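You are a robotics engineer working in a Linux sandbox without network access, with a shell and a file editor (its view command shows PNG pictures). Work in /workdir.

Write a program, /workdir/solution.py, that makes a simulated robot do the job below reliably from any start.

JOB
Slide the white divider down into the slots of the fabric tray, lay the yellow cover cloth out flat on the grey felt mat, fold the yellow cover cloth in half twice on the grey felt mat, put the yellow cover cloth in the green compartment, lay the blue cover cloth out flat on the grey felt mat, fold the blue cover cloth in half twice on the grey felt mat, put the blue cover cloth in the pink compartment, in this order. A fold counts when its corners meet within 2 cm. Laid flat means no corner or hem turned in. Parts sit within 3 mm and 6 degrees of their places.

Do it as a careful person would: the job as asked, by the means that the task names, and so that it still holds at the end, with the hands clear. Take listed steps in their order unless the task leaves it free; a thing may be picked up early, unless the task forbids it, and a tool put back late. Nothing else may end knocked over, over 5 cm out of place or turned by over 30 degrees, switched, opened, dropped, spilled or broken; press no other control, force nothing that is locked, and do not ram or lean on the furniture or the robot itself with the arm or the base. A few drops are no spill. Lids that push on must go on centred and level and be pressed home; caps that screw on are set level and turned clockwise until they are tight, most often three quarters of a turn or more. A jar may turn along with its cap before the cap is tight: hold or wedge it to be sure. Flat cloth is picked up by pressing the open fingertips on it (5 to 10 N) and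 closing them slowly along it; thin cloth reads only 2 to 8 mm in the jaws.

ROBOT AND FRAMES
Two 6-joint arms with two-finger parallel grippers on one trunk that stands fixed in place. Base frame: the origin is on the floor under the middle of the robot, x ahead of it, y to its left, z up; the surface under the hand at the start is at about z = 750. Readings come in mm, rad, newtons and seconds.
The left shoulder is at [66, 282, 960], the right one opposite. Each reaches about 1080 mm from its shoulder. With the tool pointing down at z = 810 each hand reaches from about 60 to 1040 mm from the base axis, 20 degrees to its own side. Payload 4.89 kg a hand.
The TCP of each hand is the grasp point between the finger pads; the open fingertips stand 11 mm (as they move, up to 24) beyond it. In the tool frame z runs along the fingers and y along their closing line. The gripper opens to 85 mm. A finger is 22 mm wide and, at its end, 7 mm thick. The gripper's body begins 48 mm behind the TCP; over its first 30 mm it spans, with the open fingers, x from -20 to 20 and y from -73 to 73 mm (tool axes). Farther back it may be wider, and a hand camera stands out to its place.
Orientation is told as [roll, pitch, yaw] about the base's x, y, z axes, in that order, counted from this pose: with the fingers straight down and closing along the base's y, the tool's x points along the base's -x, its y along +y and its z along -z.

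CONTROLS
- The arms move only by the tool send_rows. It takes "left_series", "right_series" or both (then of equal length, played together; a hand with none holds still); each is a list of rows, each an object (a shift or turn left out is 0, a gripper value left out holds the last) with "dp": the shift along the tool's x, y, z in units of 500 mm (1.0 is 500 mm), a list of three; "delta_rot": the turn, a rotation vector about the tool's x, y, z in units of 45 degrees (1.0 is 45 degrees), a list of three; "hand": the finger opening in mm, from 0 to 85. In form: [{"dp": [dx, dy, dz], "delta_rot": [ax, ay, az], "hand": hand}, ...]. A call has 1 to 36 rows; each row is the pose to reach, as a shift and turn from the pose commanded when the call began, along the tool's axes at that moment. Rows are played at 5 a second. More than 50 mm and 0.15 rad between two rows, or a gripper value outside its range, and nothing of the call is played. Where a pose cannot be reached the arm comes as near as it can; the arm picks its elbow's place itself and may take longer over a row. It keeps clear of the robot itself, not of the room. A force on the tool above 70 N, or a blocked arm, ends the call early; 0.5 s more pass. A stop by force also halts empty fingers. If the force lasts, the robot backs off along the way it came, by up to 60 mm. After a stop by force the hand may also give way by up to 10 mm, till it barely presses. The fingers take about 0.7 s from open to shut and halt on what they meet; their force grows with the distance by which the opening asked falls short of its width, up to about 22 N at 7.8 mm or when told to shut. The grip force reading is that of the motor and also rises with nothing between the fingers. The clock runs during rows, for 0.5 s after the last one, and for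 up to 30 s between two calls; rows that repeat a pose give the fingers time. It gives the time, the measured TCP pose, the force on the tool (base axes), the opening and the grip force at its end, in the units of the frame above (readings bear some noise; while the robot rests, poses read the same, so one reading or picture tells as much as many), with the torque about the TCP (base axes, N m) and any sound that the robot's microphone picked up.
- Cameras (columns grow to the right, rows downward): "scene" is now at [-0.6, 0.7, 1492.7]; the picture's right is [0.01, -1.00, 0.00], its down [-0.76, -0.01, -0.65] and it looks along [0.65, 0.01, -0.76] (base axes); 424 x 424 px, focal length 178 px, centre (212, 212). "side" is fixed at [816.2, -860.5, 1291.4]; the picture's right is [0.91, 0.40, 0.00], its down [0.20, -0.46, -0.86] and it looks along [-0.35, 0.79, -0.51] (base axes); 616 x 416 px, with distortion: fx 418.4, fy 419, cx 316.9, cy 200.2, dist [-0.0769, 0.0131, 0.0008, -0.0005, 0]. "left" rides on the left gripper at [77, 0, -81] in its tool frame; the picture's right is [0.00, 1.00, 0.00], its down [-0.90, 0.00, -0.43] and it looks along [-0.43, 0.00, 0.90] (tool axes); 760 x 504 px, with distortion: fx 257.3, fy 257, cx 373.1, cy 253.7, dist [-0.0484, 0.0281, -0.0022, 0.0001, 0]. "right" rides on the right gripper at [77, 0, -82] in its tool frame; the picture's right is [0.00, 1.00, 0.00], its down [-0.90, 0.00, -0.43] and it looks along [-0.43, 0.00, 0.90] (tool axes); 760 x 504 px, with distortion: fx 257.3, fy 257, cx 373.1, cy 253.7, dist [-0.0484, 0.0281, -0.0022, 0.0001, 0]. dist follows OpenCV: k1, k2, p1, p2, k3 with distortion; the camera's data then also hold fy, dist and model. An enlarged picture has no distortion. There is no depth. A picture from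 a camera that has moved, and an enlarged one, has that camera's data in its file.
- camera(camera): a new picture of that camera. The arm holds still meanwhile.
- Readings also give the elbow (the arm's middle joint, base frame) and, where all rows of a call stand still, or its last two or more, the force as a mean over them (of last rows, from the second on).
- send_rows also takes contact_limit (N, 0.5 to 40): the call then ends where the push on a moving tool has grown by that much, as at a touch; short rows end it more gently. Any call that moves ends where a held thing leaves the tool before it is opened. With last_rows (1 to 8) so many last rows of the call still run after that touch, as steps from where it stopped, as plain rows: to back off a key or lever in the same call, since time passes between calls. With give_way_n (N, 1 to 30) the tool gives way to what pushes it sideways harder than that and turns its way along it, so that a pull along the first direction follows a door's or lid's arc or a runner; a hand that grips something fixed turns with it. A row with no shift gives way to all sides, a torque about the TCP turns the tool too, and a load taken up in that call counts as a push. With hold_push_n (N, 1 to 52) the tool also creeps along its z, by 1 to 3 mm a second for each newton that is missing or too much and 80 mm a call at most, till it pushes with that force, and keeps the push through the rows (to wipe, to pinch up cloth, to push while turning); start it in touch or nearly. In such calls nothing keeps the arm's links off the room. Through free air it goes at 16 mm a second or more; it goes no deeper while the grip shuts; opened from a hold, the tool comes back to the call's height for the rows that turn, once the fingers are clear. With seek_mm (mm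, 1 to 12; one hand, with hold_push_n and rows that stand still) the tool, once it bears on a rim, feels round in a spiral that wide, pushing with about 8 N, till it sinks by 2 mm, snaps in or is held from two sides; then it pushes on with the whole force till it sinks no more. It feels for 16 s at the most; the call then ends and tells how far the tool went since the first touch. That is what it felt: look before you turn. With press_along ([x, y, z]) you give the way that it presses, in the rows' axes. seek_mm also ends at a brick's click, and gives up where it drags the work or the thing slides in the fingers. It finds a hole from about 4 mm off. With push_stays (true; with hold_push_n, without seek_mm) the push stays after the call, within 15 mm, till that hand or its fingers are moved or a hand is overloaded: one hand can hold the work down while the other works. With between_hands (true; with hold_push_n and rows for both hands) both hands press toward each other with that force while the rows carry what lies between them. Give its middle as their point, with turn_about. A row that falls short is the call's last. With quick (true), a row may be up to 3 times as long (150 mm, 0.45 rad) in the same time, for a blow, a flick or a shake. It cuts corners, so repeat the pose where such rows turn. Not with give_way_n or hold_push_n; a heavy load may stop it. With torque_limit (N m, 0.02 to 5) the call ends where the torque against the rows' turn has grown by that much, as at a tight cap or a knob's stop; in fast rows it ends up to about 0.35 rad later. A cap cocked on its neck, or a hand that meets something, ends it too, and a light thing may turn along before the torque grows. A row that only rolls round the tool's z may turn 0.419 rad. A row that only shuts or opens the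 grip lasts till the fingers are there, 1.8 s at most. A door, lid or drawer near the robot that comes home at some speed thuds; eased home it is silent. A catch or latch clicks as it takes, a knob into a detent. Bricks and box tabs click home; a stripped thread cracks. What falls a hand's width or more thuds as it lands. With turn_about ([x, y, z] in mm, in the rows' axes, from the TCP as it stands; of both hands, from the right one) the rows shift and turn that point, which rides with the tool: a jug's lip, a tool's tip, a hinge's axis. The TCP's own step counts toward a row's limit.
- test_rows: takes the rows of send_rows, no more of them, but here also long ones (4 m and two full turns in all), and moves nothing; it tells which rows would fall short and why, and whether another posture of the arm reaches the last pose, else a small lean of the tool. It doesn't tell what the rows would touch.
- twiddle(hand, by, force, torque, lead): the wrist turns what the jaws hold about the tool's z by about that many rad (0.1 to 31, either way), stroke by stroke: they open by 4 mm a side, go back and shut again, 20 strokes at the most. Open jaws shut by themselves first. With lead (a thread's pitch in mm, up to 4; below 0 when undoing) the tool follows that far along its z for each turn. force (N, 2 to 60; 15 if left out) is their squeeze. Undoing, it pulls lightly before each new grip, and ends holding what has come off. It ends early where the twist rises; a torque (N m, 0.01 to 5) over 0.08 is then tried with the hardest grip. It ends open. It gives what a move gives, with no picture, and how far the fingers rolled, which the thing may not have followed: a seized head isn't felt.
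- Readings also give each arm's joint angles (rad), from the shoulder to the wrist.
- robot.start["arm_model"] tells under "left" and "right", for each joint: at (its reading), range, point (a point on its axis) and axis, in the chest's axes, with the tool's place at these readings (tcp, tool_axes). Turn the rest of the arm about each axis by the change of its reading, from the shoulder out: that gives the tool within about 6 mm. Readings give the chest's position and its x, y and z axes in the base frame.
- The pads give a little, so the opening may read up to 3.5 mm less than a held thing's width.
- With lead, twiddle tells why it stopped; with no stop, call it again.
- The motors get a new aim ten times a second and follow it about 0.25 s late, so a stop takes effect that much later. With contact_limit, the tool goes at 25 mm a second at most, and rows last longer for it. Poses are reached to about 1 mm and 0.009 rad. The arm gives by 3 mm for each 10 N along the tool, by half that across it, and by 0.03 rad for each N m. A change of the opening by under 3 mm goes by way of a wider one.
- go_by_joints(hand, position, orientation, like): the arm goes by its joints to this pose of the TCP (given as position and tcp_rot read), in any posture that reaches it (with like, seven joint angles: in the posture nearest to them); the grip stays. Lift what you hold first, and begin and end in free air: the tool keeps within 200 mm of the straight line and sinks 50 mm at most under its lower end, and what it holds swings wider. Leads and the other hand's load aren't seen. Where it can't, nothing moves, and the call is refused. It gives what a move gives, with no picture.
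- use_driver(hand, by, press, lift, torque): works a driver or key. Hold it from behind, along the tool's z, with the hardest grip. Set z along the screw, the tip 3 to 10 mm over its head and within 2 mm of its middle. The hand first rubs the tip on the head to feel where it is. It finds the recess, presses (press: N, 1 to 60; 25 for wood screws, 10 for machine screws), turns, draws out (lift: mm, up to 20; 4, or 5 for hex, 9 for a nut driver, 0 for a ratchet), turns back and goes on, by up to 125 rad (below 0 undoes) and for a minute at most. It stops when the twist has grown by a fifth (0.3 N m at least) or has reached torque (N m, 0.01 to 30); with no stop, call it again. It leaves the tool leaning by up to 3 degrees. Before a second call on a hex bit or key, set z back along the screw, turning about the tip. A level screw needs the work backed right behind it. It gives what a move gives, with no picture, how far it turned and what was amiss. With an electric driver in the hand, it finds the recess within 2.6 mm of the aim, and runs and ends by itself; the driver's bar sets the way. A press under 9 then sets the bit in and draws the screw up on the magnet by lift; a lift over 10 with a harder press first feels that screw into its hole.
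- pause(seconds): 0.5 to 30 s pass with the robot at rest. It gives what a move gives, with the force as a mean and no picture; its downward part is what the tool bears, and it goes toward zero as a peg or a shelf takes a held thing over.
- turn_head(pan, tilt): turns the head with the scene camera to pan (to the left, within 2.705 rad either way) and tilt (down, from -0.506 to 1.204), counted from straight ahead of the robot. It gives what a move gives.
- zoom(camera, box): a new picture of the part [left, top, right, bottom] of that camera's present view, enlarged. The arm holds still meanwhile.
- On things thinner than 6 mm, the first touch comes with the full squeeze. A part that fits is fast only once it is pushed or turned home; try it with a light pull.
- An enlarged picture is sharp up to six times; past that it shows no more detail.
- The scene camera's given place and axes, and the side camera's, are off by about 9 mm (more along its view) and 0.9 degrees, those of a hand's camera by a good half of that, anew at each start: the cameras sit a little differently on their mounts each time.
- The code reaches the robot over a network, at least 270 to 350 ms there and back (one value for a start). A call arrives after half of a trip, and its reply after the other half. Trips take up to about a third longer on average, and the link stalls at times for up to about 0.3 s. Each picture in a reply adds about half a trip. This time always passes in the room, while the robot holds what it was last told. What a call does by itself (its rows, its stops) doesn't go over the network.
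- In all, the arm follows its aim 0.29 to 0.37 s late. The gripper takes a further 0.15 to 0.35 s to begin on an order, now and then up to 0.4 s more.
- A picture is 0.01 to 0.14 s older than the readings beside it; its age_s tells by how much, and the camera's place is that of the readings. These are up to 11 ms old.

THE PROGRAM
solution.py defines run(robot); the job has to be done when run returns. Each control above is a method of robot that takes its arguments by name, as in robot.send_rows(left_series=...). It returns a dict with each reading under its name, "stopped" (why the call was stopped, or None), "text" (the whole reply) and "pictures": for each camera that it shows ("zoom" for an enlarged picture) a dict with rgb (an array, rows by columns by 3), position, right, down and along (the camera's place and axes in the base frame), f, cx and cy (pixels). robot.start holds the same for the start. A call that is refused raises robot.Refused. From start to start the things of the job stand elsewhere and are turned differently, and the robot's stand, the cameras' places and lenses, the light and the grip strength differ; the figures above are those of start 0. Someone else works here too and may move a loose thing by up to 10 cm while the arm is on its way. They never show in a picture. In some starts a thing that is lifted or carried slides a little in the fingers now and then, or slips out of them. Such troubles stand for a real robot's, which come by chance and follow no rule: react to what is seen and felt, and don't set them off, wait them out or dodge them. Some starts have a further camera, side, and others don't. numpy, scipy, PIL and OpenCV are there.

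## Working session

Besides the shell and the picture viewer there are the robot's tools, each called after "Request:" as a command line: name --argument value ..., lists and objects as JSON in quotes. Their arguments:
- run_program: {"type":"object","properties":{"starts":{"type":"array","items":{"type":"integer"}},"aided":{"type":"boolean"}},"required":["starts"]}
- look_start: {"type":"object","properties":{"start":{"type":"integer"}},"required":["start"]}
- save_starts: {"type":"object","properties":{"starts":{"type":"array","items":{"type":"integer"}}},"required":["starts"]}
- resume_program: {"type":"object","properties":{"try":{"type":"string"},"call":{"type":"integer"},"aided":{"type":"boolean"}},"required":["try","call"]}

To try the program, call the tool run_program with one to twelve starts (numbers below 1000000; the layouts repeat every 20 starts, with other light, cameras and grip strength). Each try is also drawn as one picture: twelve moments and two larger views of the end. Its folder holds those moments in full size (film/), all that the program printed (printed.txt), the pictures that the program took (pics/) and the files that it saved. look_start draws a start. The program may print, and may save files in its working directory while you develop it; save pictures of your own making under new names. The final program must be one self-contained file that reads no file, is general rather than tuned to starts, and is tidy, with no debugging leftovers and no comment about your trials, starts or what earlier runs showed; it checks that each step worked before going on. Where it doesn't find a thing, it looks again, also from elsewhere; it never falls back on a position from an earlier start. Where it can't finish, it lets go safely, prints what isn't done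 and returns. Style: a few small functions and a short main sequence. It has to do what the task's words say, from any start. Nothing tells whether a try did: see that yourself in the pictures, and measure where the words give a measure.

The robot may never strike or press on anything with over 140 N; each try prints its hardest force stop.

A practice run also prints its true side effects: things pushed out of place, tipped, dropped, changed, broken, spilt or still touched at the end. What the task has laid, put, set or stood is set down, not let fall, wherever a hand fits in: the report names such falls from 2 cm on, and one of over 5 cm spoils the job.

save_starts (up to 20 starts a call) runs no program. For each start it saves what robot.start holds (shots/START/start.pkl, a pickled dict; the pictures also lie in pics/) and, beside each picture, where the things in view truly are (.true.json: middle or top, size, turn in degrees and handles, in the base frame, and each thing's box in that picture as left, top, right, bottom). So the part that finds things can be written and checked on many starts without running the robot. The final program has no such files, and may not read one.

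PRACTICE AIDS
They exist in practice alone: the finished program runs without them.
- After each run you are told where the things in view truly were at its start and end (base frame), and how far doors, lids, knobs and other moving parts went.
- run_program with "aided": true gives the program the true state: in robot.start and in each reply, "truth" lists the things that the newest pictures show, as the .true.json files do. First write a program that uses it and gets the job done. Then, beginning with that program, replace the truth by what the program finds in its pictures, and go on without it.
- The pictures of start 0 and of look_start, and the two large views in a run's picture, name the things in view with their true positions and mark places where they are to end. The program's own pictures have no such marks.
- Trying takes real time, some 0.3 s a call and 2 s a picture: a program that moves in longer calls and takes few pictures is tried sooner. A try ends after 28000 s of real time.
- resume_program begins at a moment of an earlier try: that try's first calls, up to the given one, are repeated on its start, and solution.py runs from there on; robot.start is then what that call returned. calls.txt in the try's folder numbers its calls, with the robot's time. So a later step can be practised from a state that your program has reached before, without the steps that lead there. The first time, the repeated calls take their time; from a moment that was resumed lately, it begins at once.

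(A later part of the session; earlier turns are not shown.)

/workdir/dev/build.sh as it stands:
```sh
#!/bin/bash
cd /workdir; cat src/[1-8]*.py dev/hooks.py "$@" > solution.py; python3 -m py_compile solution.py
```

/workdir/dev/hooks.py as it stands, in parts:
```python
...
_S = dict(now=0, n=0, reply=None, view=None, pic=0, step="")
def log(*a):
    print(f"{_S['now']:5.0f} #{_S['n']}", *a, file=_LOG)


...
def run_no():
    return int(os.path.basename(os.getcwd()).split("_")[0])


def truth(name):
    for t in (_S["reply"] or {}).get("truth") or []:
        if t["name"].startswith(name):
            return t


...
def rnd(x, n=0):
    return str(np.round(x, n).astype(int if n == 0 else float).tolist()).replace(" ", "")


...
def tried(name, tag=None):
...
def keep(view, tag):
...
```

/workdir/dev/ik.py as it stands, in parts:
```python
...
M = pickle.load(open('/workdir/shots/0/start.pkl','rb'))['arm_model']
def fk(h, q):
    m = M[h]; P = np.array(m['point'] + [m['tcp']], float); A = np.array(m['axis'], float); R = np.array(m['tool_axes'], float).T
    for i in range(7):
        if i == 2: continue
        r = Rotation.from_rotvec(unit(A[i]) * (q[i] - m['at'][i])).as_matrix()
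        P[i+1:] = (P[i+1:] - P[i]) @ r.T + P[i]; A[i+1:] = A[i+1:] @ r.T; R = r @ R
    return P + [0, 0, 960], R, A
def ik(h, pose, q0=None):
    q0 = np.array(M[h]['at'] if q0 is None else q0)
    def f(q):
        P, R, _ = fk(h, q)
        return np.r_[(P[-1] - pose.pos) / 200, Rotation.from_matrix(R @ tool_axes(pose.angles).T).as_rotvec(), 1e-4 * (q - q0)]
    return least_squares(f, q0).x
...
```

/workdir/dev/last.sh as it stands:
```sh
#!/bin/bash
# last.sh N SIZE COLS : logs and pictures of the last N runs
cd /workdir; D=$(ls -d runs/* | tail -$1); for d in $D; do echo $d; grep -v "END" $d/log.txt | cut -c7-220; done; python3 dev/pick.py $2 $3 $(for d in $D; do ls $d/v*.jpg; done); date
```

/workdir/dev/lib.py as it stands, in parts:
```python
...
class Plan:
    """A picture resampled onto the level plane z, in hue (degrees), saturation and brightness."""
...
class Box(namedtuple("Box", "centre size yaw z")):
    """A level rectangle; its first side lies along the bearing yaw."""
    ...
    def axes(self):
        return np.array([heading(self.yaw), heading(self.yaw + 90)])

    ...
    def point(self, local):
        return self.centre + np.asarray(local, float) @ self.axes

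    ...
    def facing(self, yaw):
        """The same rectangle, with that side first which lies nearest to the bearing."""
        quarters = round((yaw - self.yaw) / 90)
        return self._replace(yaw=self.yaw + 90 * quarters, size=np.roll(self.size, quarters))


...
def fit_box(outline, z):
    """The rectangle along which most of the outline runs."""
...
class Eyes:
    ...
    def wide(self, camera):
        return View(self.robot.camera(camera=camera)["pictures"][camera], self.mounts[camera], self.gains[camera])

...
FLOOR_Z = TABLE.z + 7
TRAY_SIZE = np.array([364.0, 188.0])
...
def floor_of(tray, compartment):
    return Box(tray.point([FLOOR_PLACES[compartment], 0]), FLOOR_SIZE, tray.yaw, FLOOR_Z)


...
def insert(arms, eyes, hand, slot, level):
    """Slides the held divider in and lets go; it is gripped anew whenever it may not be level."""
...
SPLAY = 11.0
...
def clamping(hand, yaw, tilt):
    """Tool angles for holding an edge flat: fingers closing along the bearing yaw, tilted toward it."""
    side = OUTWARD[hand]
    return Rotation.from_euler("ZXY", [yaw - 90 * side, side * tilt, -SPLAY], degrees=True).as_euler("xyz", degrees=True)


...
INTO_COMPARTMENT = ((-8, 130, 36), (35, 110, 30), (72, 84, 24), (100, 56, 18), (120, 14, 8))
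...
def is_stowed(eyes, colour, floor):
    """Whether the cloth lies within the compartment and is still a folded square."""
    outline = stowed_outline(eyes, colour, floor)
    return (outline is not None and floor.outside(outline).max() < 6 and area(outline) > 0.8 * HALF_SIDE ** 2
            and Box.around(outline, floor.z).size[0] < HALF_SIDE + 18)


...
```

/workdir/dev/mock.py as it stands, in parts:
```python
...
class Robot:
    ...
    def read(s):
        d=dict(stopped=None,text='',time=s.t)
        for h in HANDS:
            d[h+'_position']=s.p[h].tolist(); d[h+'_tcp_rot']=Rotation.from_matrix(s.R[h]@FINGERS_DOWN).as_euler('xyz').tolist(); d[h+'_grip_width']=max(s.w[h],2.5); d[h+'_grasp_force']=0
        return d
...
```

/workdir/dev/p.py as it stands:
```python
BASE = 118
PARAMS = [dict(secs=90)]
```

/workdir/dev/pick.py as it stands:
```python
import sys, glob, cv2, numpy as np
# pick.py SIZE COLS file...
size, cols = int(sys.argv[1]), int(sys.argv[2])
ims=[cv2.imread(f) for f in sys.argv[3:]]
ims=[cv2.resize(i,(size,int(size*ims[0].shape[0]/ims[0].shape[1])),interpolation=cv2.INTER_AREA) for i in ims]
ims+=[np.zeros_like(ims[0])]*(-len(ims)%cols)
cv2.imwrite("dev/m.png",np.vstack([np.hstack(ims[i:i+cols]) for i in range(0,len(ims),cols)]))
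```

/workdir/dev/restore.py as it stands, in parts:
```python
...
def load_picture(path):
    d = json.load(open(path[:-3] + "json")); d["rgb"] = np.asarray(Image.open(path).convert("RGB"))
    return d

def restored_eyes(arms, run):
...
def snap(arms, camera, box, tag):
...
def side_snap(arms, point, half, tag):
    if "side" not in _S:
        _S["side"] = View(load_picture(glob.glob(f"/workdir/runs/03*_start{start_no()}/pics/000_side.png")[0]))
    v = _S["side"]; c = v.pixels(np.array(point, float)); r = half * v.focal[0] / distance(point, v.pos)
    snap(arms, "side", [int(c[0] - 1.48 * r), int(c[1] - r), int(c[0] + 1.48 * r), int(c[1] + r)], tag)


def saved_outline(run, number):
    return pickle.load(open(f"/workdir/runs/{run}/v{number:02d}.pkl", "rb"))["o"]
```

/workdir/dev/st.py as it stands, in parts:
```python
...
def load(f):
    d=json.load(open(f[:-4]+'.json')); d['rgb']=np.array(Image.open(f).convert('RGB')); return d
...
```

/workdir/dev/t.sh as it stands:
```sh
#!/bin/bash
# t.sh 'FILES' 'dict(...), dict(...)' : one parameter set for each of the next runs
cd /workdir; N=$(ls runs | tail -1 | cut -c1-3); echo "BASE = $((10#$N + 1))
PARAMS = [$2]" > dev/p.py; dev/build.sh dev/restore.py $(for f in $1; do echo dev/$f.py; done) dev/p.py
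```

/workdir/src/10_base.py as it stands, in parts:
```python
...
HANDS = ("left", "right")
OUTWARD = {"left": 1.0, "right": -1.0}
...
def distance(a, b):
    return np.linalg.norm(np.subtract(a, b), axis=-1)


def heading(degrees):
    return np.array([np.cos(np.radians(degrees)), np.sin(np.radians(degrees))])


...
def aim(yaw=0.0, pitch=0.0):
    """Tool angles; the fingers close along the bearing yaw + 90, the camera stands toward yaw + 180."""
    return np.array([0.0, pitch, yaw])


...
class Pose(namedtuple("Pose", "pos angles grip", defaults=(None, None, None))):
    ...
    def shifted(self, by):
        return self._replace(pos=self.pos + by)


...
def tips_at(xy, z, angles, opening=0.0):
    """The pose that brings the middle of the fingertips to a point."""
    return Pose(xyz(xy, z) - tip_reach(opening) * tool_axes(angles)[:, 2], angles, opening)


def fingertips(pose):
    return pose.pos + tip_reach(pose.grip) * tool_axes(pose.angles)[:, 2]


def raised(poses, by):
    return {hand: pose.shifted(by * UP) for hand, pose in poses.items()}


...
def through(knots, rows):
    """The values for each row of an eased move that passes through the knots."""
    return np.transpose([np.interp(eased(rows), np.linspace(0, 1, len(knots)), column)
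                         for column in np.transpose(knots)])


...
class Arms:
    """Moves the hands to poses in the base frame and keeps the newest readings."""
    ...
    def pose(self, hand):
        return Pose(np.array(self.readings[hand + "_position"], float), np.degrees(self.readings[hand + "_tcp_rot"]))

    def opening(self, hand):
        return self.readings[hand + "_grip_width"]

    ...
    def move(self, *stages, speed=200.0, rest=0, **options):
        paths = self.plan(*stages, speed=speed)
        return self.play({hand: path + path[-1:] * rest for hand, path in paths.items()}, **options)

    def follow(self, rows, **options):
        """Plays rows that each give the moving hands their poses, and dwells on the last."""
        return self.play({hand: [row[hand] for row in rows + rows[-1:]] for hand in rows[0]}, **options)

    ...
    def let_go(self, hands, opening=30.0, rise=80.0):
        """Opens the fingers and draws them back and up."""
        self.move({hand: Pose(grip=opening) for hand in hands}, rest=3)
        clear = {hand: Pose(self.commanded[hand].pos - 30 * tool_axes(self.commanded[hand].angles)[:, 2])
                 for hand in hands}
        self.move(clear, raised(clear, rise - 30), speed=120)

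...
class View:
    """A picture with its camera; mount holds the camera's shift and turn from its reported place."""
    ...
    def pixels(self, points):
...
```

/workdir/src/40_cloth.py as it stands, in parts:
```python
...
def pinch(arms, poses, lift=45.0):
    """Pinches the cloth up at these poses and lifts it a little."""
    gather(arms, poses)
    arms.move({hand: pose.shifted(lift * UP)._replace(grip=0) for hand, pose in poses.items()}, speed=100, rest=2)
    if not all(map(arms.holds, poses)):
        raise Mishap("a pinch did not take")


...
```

```bash
cd /workdir && cat > dev/s1.py <<'EOF'

DEPTHS, OPENING, SHORT = dict(left=21.0, right=19.0), 76.0, False
OFF = ((0, 8, 0), (14, 54, 4), (44, 92, 8), (95, 132, 10))
INTO = ((8, 140, 10), (22, 118, 10), (62, 92, 10), (100, 60, 8), (132, 14, 4))


def cornerwise(hand, yaw, tilt=0.0, splay=SPLAY):
    side = OUTWARD[hand]
    lean = Rotation.from_euler("ZYX", [yaw, tilt, -side * splay], degrees=True)
    return (lean * Rotation.from_euler("z", -135 * side, degrees=True)).as_euler("xyz", degrees=True)


def take_corners(arms, box):
    places = {hand: box.point(box.size / 2 * [1, side]) + DEPTHS[hand] * heading(box.yaw - 135 * side)
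              for hand, side in OUTWARD.items()}
    left, right = (tips_at(places[hand], box.z + 4, cornerwise(hand, box.yaw, splay=0), OPENING) for hand in HANDS)
    arms.move({"left": left.shifted([0, 110, 115])})
    pinch(arms, {"right": right}, lift=2)
    arms.move({"right": tips_at(places["right"], box.z + 8, cornerwise("right", box.yaw, splay=2 * SPLAY))}, speed=40)
    pinch(arms, {"left": left}, lift=2)
    arms.move({hand: tips_at(places[hand], box.z + 8, cornerwise(hand, box.yaw)) for hand in HANDS}, speed=40)
    return places["left"], places["right"]


def probe(arms, eyes, tag):
    tip = np.mean([fingertips(arms.pose(h)._replace(grip=0)) for h in HANDS], axis=0)
    side_snap(arms, tip - [30, 0, min(tip[2] - 760, 50)], 120, tag)
    t = truth("yellow")
    log("PROBE", tag, "tip", rnd(tip - [0, 0, 754]), t and rnd(np.array(t["own_corners"]) - [0, 0, 754]), "w", arms.opening("left"), arms.opening("right"))


def stow(arms, eyes, colour, outline, floor):
    box, floor = fit_box(outline, eyes.mat.z).facing(0), floor.facing(0)
    left, right = take_corners(arms, box)
    half = box.axes @ (left - right) / 2
    probe(arms, eyes, "pinched")

    def holding(frame, xy, height, tilt):
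        return {hand: tips_at(xy + side * half @ frame.axes, frame.z + height, cornerwise(hand, frame.yaw, tilt))
                for hand, side in OUTWARD.items()}

    off = [holding(box, (left + right) / 2 - run * box.axes[0], *rest) for run, *rest in through(OFF, 10)]
    into = [holding(floor, floor.point([run - floor.size[0] / 2, 0]), *rest) for run, *rest in (INTO[0], *through(INTO, 14))]
    arms.follow(off)
    probe(arms, eyes, "lifted")
    if SHORT:
        return
    arms.move(raised(off[-1], 60), raised(into[0], 50), speed=140, rest=2)
    probe(arms, eyes, "hanging")
    arms.move(into[0], speed=70)
    arms.follow(into)
    probe(arms, eyes, "laid")
    arms.let_go(HANDS, 34)
    log("OK", is_stowed(eyes, colour, floor))


tried("stow", "stow")


@guarded
def run(robot):
    P = PARAMS[run_no() - BASE]; log("PARAMS", P); globals().update(P)
    arms = Arms(robot); eyes = restored_eyes(arms, "093_start29"); mat = eyes.mat; colour = _S["colour"] = "yellow"
    tray = Box(np.array([633.4, -314.8]), TRAY_SIZE, 0.2, FLOOR_Z)
    stow(arms, eyes, colour, saved_outline("104_start29", 9), floor_of(tray, P.get("into", "green")))
EOF
dev/t.sh s1 'dict()'; ls runs/03*_start29/pics/000_side.png
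```

```text
ls: cannot access 'runs/03*_start29/pics/000_side.png': No such file or directory
```

Request:
resume_program --try "104_start29" --call 160 --aided true

```text
start 29: the program ran to its end; ended at 442 s after 14 calls; force stops 0; side effects: cherry cloth is still touched; picture: runs/120_start29/film.png
truly, at the start (base frame, mm): white divider middle [547.0, -490.0, 779.0], turned 24.0 degrees; yellow cover cloth middle [556.0, 307.0, 767.0], its own corners [[517.0, 301.0, 752.0], [540.0, 397.0, 751.0], [505.0, 247.0, 774.0], [600.0, 181.0, 751.0]], 27% lying open; grey felt mat top [625.0, -15.0, 754.0], turned -90.0 degrees; green compartment top [723.0, -315.0, 757.0], turned -90.0 degrees; blue cover cloth middle [750.0, 308.0, 766.0], its own corners [[645.0, 335.0, 751.0], [712.0, 268.0, 751.0], [785.0, 182.0, 751.0], [804.0, 389.0, 751.0]], 35% lying open; pink compartment top [544.0, -315.0, 757.0], turned -90.0 degrees; fabric tray middle [633.0, -315.0, 770.0], turned -90.0 degrees; light switch rocker middle [1036.0, 200.0, 1143.0], turned to 7.0 degrees (shut -7.0, open 7.0); slotted stand middle [547.0, -490.0, 760.0], turned -66.0 degrees
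truly, at the end (base frame, mm): white divider middle [633.0, -314.0, 780.0], turned -90.0 degrees; yellow cover cloth middle [602.0, -38.0, 767.0], its own corners [[647.0, 18.0, 758.0], [645.0, 16.0, 759.0], [648.0, 18.0, 760.0], [644.0, 11.0, 762.0]], 19% lying open; grey felt mat top [625.0, -15.0, 754.0], turned -90.0 degrees; green compartment top [723.0, -315.0, 757.0], turned -90.0 degrees; blue cover cloth middle [750.0, 308.0, 766.0], its own corners [[645.0, 335.0, 751.0], [712.0, 268.0, 751.0], [785.0, 182.0, 751.0], [804.0, 389.0, 751.0]], 35% lying open; pink compartment top [544.0, -315.0, 757.0], turned -90.0 degrees; fabric tray middle [633.0, -315.0, 770.0], turned -90.0 degrees; slotted stand middle [546.0, -489.0, 760.0], turned -66.0 degrees
truly, parts that move: light switch rocker turns from -7 (shut) to 7 (open) degrees: 7 at the start, 7 to 7 on the way, 7 at the end
```

```bash
cd /workdir && dev/last.sh 1 460 3
```

```text
runs/120_start29
#0 PARAMS {}
#6 PINCH stow r[651,-90]y134o76 w5.9 g13
#13 PINCH stow l[651,22]y-136o76 w4.1 g6
#14 EXC Traceback (most recent call last):
 "solution.py", line 1468, in run
(Logged(robot))
^^^^^^^^^^^^^^^
 "solution.py", line 1721, in run
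ow(arms, eyes, colour, saved_outline("104_start29", 9), floor_of(tray, P.get("into", "green")))
~~^^^^^^^^^^^^^^^^^^^^^^^^^^^^^^^^^^^^^^^^^^^^^^^^^^^^^^^^^^^^^^^^^^^^^^^^^^^^^^^^^^^^^^^^^^^^^
 "solution.py", line 1543, in w
= fn(*a, **k)
 "solution.py", line 1692, in stow
obe(arms, eyes, "pinched")
~~~^^^^^^^^^^^^^^^^^^^^^^^
 "solution.py", line 1683, in probe
de_snap(arms, tip - [30, 0, min(tip[2] - 760, 50)], 120, tag)
~~~~~~~^^^^^^^^^^^^^^^^^^^^^^^^^^^^^^^^^^^^^^^^^^^^^^^^^^^^^^
 "solution.py", line 1650, in side_snap
["side"] = View(load_picture(glob.glob(f"/workdir/runs/03*_start{start_no()}/pics/000_side.png")[0]))
                             ~~~~~~~~~~~~~~~~~~~~~~~~~~~~~~~~~~~~~~~~~~~~~~~~~~~~~~~~~~~~~~~~~~~^^^
rror: list index out of range

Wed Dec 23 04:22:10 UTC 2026ls: cannot access 'runs/120_start29/v*.jpg': No such file or directory
Traceback (most recent call last):
  File "/workdir/dev/pick.py", line 6, in <module>
    ims+=[np.zeros_like(ims[0])]*(-len(ims)%cols)
                        ~~~^^^
IndexError: list index out of range
```

View /workdir/dev/m.png

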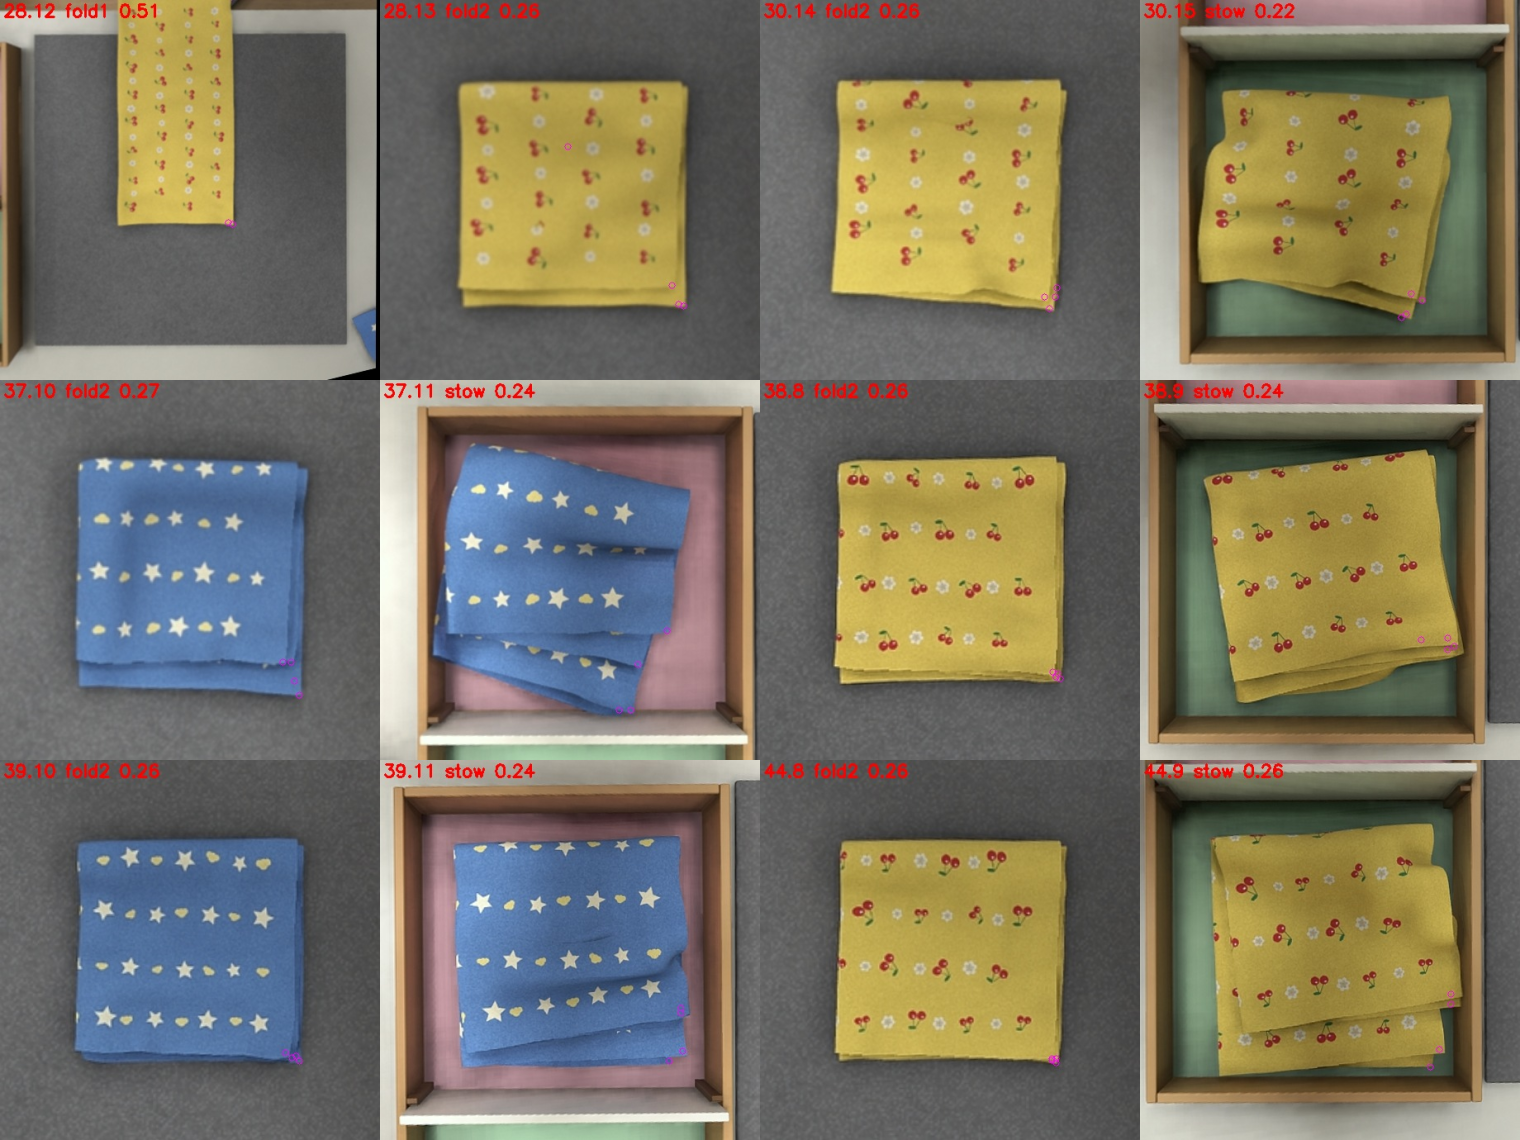

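```bash
cd /workdir && python3 - <<'EOF'
s=open('dev/s1.py').read()
s=s.replace('    side_snap(arms, tip - [30, 0, min(tip[2] - 760, 50)], 120, tag)\n','    keep(eyes.wide("right"), tag)\n').replace('    probe(arms, eyes, "pinched")\n','')
open('dev/s1.py','w').write(s)
EOF
dev/t.sh s1 'dict()'
```

```text
(no output)
```

Request:
resume_program --try "104_start29" --call 160 --aided true

```text
start 29: the program ran to its end; ended at 457 s after 20 calls; force stops 0; side effects: cherry cloth is still touched; picture: runs/121_start29/film.png
truly, at the start (base frame, mm): white divider middle [547.0, -490.0, 779.0], turned 24.0 degrees; yellow cover cloth middle [556.0, 307.0, 767.0], its own corners [[517.0, 301.0, 752.0], [540.0, 397.0, 751.0], [505.0, 247.0, 774.0], [600.0, 181.0, 751.0]], 27% lying open; grey felt mat top [625.0, -15.0, 754.0], turned -90.0 degrees; green compartment top [723.0, -315.0, 757.0], turned -90.0 degrees; blue cover cloth middle [750.0, 308.0, 766.0], its own corners [[645.0, 335.0, 751.0], [712.0, 268.0, 751.0], [785.0, 182.0, 751.0], [804.0, 389.0, 751.0]], 35% lying open; pink compartment top [544.0, -315.0, 757.0], turned -90.0 degrees; fabric tray middle [633.0, -315.0, 770.0], turned -90.0 degrees; light switch rocker middle [1036.0, 200.0, 1143.0], turned to 7.0 degrees (shut -7.0, open 7.0); slotted stand middle [547.0, -490.0, 760.0], turned -66.0 degrees
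truly, at the end (base frame, mm): white divider middle [633.0, -314.0, 780.0], turned -90.0 degrees; yellow cover cloth middle [654.0, -322.0, 845.0], its own corners [[676.0, -260.0, 859.0], [675.0, -262.0, 861.0], [677.0, -260.0, 862.0], [675.0, -268.0, 867.0]], 14% lying open; grey felt mat top [625.0, -15.0, 754.0], turned -90.0 degrees; green compartment top [723.0, -315.0, 757.0], turned -90.0 degrees; blue cover cloth middle [750.0, 308.0, 766.0], its own corners [[645.0, 335.0, 751.0], [712.0, 268.0, 751.0], [785.0, 182.0, 751.0], [804.0, 389.0, 751.0]], 35% lying open; pink compartment top [544.0, -315.0, 757.0], turned -90.0 degrees; fabric tray middle [633.0, -315.0, 770.0], turned -90.0 degrees; slotted stand middle [546.0, -489.0, 760.0], turned -66.0 degrees
truly, parts that move: light switch rocker turns from -7 (shut) to 7 (open) degrees: 7 at the start, 7 to 7 on the way, 7 at the end
```

```bash
cd /workdir && dev/last.sh 1 460 2
```

```text
runs/121_start29
#0 PARAMS {}
#6 PINCH stow r[651,-90]y134o76 w5.9 g13
#13 PINCH stow l[651,22]y-136o76 w4.1 g7
#16 PROBE lifted tip [557,-33,128] [[553,20,131],[552,18,133],[555,20,133],[552,14,138]] w 4.0 5.0
#18 PROBE hanging tip [645,-314,190] [[641,-261,192],[640,-263,194],[642,-261,194],[639,-268,199]] w 4.0 5.0
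#20 !! left hand out of reach, approached as far as the arm can: row 9 (row 9: joint 3 at its end (1 is at the shoulder); short w=4.0,5.0
#20 MISHAP stow a pose was out of reach w 4.0 5.0
#20 RESULT stow False
#20 EXC Traceback (most recent call last):
 "solution.py", line 1468, in run
(Logged(robot))
^^^^^^^^^^^^^^^
 "solution.py", line 1720, in run
ow(arms, eyes, colour, saved_outline("104_start29", 9), floor_of(tray, P.get("into", "green")))
~~^^^^^^^^^^^^^^^^^^^^^^^^^^^^^^^^^^^^^^^^^^^^^^^^^^^^^^^^^^^^^^^^^^^^^^^^^^^^^^^^^^^^^^^^^^^^^
 "solution.py", line 1543, in w
= fn(*a, **k)
 "solution.py", line 1706, in stow
ms.follow(into)
~~~~~~~~~^^^^^^
 "solution.py", line 214, in follow
turn self.play({hand: [row[hand] for row in rows + rows[-1:]] for hand in rows[0]}, **options)
     ~~~~~~~~~^^^^^^^^^^^^^^^^^^^^^^^^^^^^^^^^^^^^^^^^^^^^^^^^^^^^^^^^^^^^^^^^^^^^^^^^^^^^^^^^
 "solution.py", line 181, in play
ise Mishap(stop)
ath>.Mishap: a pose was out of reach

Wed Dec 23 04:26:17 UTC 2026
```

View /workdir/dev/m.png

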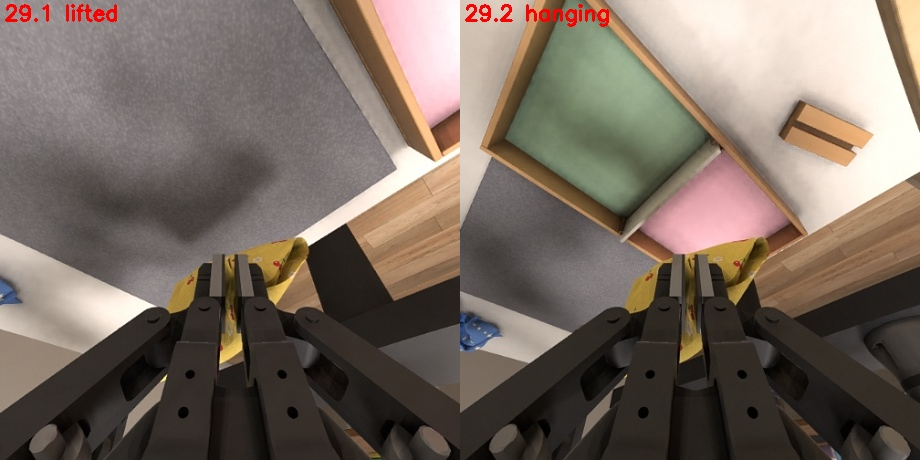

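```bash
cd /workdir && cat dev/ik4.py; ls dev/ik*; cat dev/ik.py 2>/dev/null | head -60; cat dev/ik2.py | head -40; grep -o "left hand out of reach.*" runs/121_start29/printed.txt | head; tail -5 runs/121_start29/calls.txt
```

```text
from ik import *
for h in HANDS:
    print(h, np.round(M[h]['range'],2).tolist())
    for yaw in (-135,-90,0,90,135):
        show(h,[tips_at((769,-136),760,aim(y)) for y in np.linspace(0,yaw,4)])
    for yaw in (-135,135):
        show(h,[tips_at((355,-15+135*OUTWARD[h]),1050,aim(y)) for y in np.linspace(0,yaw,4)])
dev/ik.py
dev/ik2.py
dev/ik3.py
dev/ik4.py
import pickle, sys
sys.path.insert(0, '/workdir/dev')
from lib import *
M = pickle.load(open('/workdir/shots/0/start.pkl','rb'))['arm_model']
def fk(h, q):
    m = M[h]; P = np.array(m['point'] + [m['tcp']], float); A = np.array(m['axis'], float); R = np.array(m['tool_axes'], float).T
    for i in range(7):
        if i == 2: continue
        r = Rotation.from_rotvec(unit(A[i]) * (q[i] - m['at'][i])).as_matrix()
        P[i+1:] = (P[i+1:] - P[i]) @ r.T + P[i]; A[i+1:] = A[i+1:] @ r.T; R = r @ R
    return P + [0, 0, 960], R, A
def ik(h, pose, q0=None):
    q0 = np.array(M[h]['at'] if q0 is None else q0)
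    def f(q):
        P, R, _ = fk(h, q)
        return np.r_[(P[-1] - pose.pos) / 200, Rotation.from_matrix(R @ tool_axes(pose.angles).T).as_rotvec(), 1e-4 * (q - q0)]
    return least_squares(f, q0).x
def show(h, poses):
    q = None
    for p in poses: q = ik(h, p, q)
    P, R, A = fk(h, q)
    print(h[0], np.round(q, 2), 'elbow', P[3].round(), 'w1', P[4].round(), 'w2', P[5].round(), 'wc', (P[7] - 242 * R[:, 2]).round(), 'tcp', P[7].round())
def flip_poses(h, xy, z, lean, splay, tilt):
    a = tilted(aim(-135 * OUTWARD[h], lean), OUTWARD[h] * heading(90), splay)
    return [tips_at(xy, z, aim(-45 * OUTWARD[h] * k)) for k in (1, 2)] + [tips_at(xy, z, tilted(a, heading(180), t)) for t in np.linspace(0, tilt, 5)]
if __name__ == '__main__':
    print('067 end'); show('left', flip_poses('left', (520, 1), 782, 0, 0, 65)); show('right', flip_poses('right', (525, -113), 782, -15, 12, 65))
    print('069 stop'); show('left', flip_poses('left', (573, 0), 833, 0, 18, 70)); show('right', flip_poses('right', (577, -105), 833, -8, 0, 70))
    print('wish'); show('left', flip_poses('left', (560, 0), 782, 0, 0, 65)); show('left', flip_poses('left', (560, 0), 782, 0, -10, 70)); show('right', flip_poses('right', (560, -113), 782, -15, 12, 65))
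from ik import *
for lean, turn in ((45, 80), (45, 75), (55, 85), (35, 70)):
    print(lean, turn)
    for h, y in (('left', 0), ('right', -110)):
        a = aim(45 * OUTWARD[h], lean)
        show(h, [tips_at((750, y), 765, a)])
        show(h, [tips_at((750, y), 765, a)] + [tips_at((750 - 190 * t, y), 778, tilted(a, heading(180), turn * t)) for t in np.linspace(0, 1, 5)])
    print(np.round(tilted(a, heading(180), turn)))
176 446.6 s camera
177 451.6 s send_rows
178 452.0 s camera
179 454.1 s send_rows
180 456.9 s send_rows
```

```bash
cd /workdir && cat > dev/ik5.py <<'EOF'
from ik import *
print(np.round(M['left']['range'],2).tolist())
def cw(hand, yaw, tilt=0.0, splay=SPLAY):
    side = OUTWARD[hand]
    lean = Rotation.from_euler("ZYX", [yaw, -tilt, -side * splay], degrees=True)
    return (lean * Rotation.from_euler("z", -135 * side, degrees=True)).as_euler("xyz", degrees=True)
def q3(h, xy, z, a):
    q = ik(h, tips_at((600,0),800,aim(-90*OUTWARD[h])))
    p = tips_at(xy,z,a); q = ik(h,p,q); P,R,A = fk(h,q)
    return round(q[3],2), round(distance(P[-1],p.pos))
print("failed", [q3('left',(x,-259),z,cw('left',0,-10)) for x,z in ((645,944),(660,875),(680,860),(700,849))])
for tilt in (0,8,15,22,30):
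    print(tilt, [q3('left',(x,-259),z,cw('left',0,tilt)) for x,z in ((645,944),(660,875),(700,849),(737,817),(775,771))])
print("old", [q3('left',(810-r,-255),757+h,cornerwise('left',0,t)) for r,h,t in ((-8,190,36),*INTO_COMPARTMENT)])
print("unclamp", [(x,y,z,q3('left',(x,y),z,clamping('left',0,-50))) for x,y,z in ((650,30,766),(690,30,770),(705,30,800),(690,10,770),(705,10,800))])
EOF
cd dev && python3 ik5.py; grep -n "" ../runs/119_start41/calls.txt | tail -12; grep -A3 -i "out of reach" ../runs/119_start41/printed.txt | head
```

```text
[[-2.97, 2.97], [-1.66, 1.95], [0.0, 0.0], [0.03, 2.86], [-1.15, 4.76], [-2.97, 2.97], [-3.05, 3.05]]
failed [(np.float64(0.0), 0), (np.float64(0.27), 0), (np.float64(-0.0), 1), (np.float64(-0.0), 6)]
0 [(np.float64(0.57), 0), (np.float64(0.63), 0), (np.float64(0.42), 0), (np.float64(-0.0), 2), (np.float64(-0.0), 12)]
8 [(np.float64(0.76), 0), (np.float64(0.81), 0), (np.float64(0.66), 0), (np.float64(0.46), 0), (np.float64(-0.0), 1)]
15 [(np.float64(0.89), 0), (np.float64(0.93), 0), (np.float64(0.8), 0), (np.float64(0.65), 0), (np.float64(0.44), 0)]
22 [(np.float64(1.0), 0), (np.float64(1.03), 0), (np.float64(0.92), 0), (np.float64(0.79), 0), (np.float64(0.61), 0)]
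30 [(np.float64(1.11), 0), (np.float64(1.12), 0), (np.float64(1.02), 0), (np.float64(0.9), 0), (np.float64(0.74), 0)]
old [(np.float64(0.52), 0), (np.float64(0.59), 0), (np.float64(0.73), 0), (np.float64(0.82), 0), (np.float64(0.86), 0), (np.float64(0.79), 0)]
unclamp [(650, 30, 766, (np.float64(0.58), 0)), (690, 30, 770, (np.float64(-0.0), 1)), (705, 30, 800, (np.float64(-0.0), 8)), (690, 10, 770, (np.float64(-0.0), 4)), (705, 10, 800, (np.float64(-0.0), 10))]
155:155 434.1 s send_rows
156:156 434.4 s camera
157:157 436.9 s send_rows
158:158 439.3 s send_rows
159:159 441.1 s send_rows
160:160 442.4 s send_rows
161:161 444.5 s send_rows
162:162 445.7 s send_rows
163:163 447.4 s send_rows
164:164 448.6 s send_rows
165:165 450.4 s send_rows
166:166 451.5 s send_rows
Stopped: a pose was out of reach. Not done: blue cloth in the pink compartment; yellow cloth in the green compartment.
```

View /workdir/runs/121_start29/film.png

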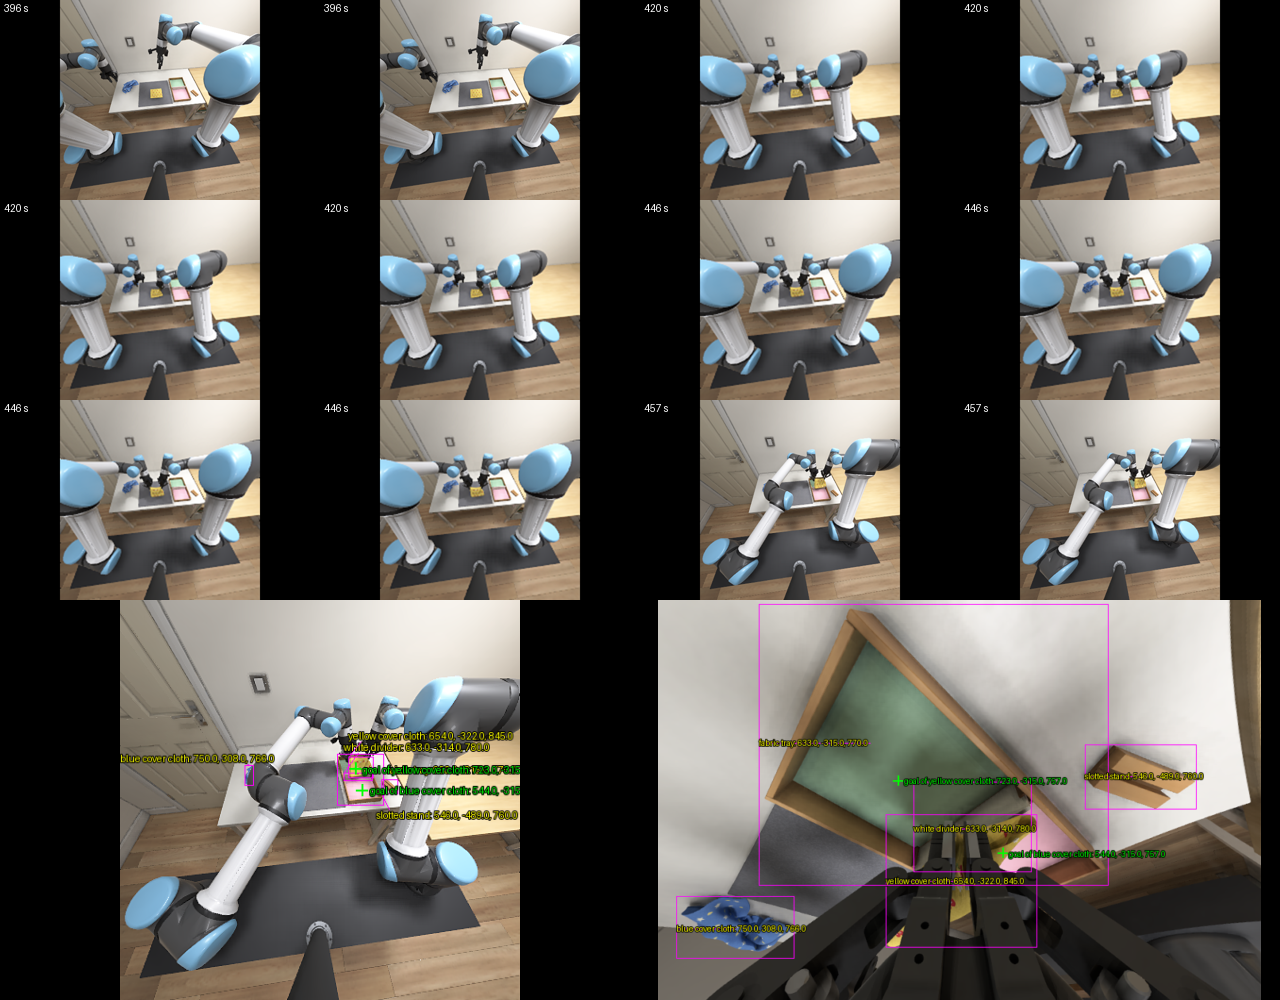

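```bash
cd /workdir && python3 - <<'EOF'
s=open('dev/s1.py').read()
s=s.replace('[yaw, tilt, -side * splay]','[yaw, -tilt, -side * splay]')
s=s.replace('OFF = ((0, 8, 0), (14, 54, 4), (44, 92, 8), (95, 132, 10))','OFF = ((0, 8, 0), (10, 54, 0), (30, 92, 0), (60, 132, 0))')
s=s.replace('INTO = ((8, 140, 10), (22, 118, 10), (62, 92, 10), (100, 60, 8), (132, 14, 4))','INTO = ((64, 150, 2), (70, 112, 4), (90, 80, 8), (112, 48, 11), (130, 14, 14))')
s=s.replace('''    keep(eyes.wide("right"), tag)\n''','''    v = View(load_picture("/workdir/runs/093_start29/pics/000_scene.png")); c = v.pixels(tip - [30, 0, min(tip[2] - 760, 40)])
    snap(arms, "scene", [int(c[0] - 30), int(c[1] - 30), int(c[0] + 30), int(c[1] + 30)], tag)
''')
s=s.replace('''"w", arms.opening("left"), arms.opening("right"))''','''"w", arms.opening("left"), arms.opening("right"))
    if t: log("   mid", rnd(t["centre"] - tip), "outline", rnd(np.array(t["corners"]) - tip), "top", round(t["top_z"] - tip[2]))''')
s=s.replace('    probe(arms, eyes, "lifted")\n','')
s=s.replace('raised(into[0], 50)','raised(into[0], 35)')
open('dev/s1.py','w').write(s)
EOF
dev/t.sh s1 'dict()'
```

```text
(no output)
```

Request:
resume_program --try "104_start29" --call 160 --aided true

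```text
start 29: the program ran to its end; ended at 466 s after 23 calls; force stops 0; side effects: none; picture: runs/122_start29/film.png
truly, at the start (base frame, mm): white divider middle [547.0, -490.0, 779.0], turned 24.0 degrees; yellow cover cloth middle [556.0, 307.0, 767.0], its own corners [[517.0, 301.0, 752.0], [540.0, 397.0, 751.0], [505.0, 247.0, 774.0], [600.0, 181.0, 751.0]], 27% lying open; grey felt mat top [625.0, -15.0, 754.0], turned -90.0 degrees; green compartment top [723.0, -315.0, 757.0], turned -90.0 degrees; blue cover cloth middle [750.0, 308.0, 766.0], its own corners [[645.0, 335.0, 751.0], [712.0, 268.0, 751.0], [785.0, 182.0, 751.0], [804.0, 389.0, 751.0]], 35% lying open; pink compartment top [544.0, -315.0, 757.0], turned -90.0 degrees; fabric tray middle [633.0, -315.0, 770.0], turned -90.0 degrees; light switch rocker middle [1036.0, 200.0, 1143.0], turned to 7.0 degrees (shut -7.0, open 7.0); slotted stand middle [547.0, -490.0, 760.0], turned -66.0 degrees
truly, at the end (base frame, mm): white divider middle [646.0, -310.0, 780.0], turned -90.0 degrees; yellow cover cloth middle [735.0, -320.0, 764.0], its own corners [[780.0, -248.0, 759.0], [785.0, -250.0, 758.0], [785.0, -252.0, 762.0], [782.0, -257.0, 769.0]], 24% lying open; grey felt mat top [625.0, -15.0, 754.0], turned -90.0 degrees; green compartment top [735.0, -310.0, 757.0], turned -90.0 degrees; blue cover cloth middle [750.0, 308.0, 766.0], its own corners [[645.0, 335.0, 751.0], [712.0, 268.0, 751.0], [785.0, 182.0, 751.0], [804.0, 389.0, 751.0]], 35% lying open; pink compartment top [556.0, -310.0, 757.0], turned -90.0 degrees; fabric tray middle [646.0, -310.0, 770.0], turned -90.0 degrees; slotted stand middle [546.0, -489.0, 760.0], turned -66.0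 degrees
truly, parts that move: light switch rocker turns from -7 (shut) to 7 (open) degrees: 7 at the start, 7 to 7 on the way, 7 at the end
```

```bash
cd /workdir && dev/last.sh 1 460 3
```

```text
runs/122_start29
#0 PARAMS {}
#6 PINCH stow r[651,-90]y134o76 w5.4 g19
#12 PINCH stow l[651,22]y-136o76 w2.4 g10
#16 PROBE hanging tip [700,-315,186] [[696,-261,187],[693,-263,190],[694,-262,193],[695,-272,191]] w 2.4 5.4
#16    mid [-30,-11,-21] outline [[-59,42,-82],[-57,-89,-39],[13,-67,7],[-4,54,1]] top 29
#19 PROBE laid tip [766,-315,14] [[761,-262,15],[758,-264,17],[759,-262,20],[759,-272,18]] w 2.4 5.4
#19    mid [-46,-11,1] outline [[-110,46,-10],[-90,-88,3],[10,-67,9],[-5,53,1]] top 29
#23 SEEN v3 yellow after stow A=0.22 box[135,128] around[141,136] short[2,11,0,0] dent-19 | open 0.24 top 785 SPREAD 14 flat9 [[-3,4,9],[2,2,8],[2,0,12],[-1,-5,19]]
#23 STOWED out -1 centre [6,-13]
#23 OK True
#23 RESULT stow True
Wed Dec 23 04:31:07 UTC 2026
```

View /workdir/dev/m.png

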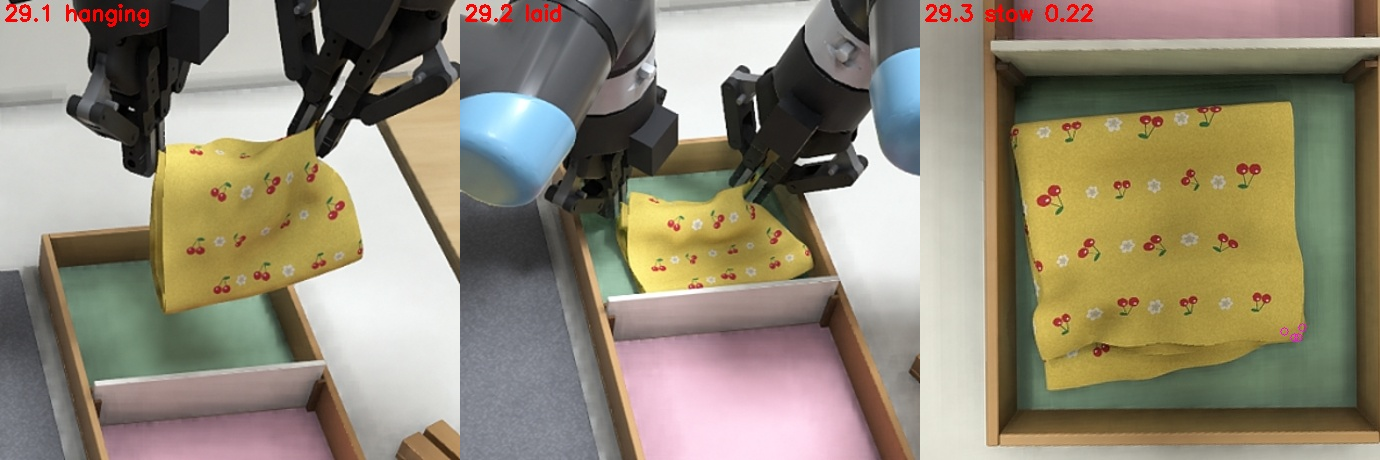

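```bash
cd /workdir && ls runs/122_start29/pics runs/122_start29/film; tail -12 runs/122_start29/calls.txt; cat > dev/tt.py <<'EOF'
import sys; sys.path.insert(0,'/workdir/dev')
from lib import *
import json, glob
from PIL import Image
def load_picture(path):
    d = json.load(open(path[:-3] + "json")); d["rgb"] = np.asarray(Image.open(path).convert("RGB")); return d
ims=[]
for f in sorted(glob.glob('/workdir/runs/122_start29/pics/*.png'))[-3:-1]:
    v=View(load_picture(f)); p=Plan(v, Box(np.array([633.,-315]),np.array([160.,260]),0,802),0.4)
    ims.append(np.clip(p.rgb,0,255).astype(np.uint8)[...,::-1])
cv2.imwrite('/workdir/dev/m.png',np.hstack(ims))
EOF
python3 dev/tt.py
```

```text
runs/122_start29/film:
00_396s.png
01_396s.png
02_418s.png
03_418s.png
04_418s.png
05_440s.png
06_440s.png
07_466s.png
08_466s.png
09_466s.png
10_466s.png
11_466s.png

runs/122_start29/pics:
200_zoom.json
200_zoom.png
218_zoom.json
218_zoom.png
221_zoom.json
221_zoom.png
226_zoom.json
226_zoom.png
172 434.9 s send_rows
173 436.3 s send_rows
174 440.1 s send_rows
175 445.0 s send_rows
176 445.4 s zoom
177 447.3 s send_rows
178 452.1 s send_rows
179 452.4 s zoom
180 454.9 s send_rows
181 457.1 s send_rows
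182 465.8 s send_rows
183 466.1 s zoom
```

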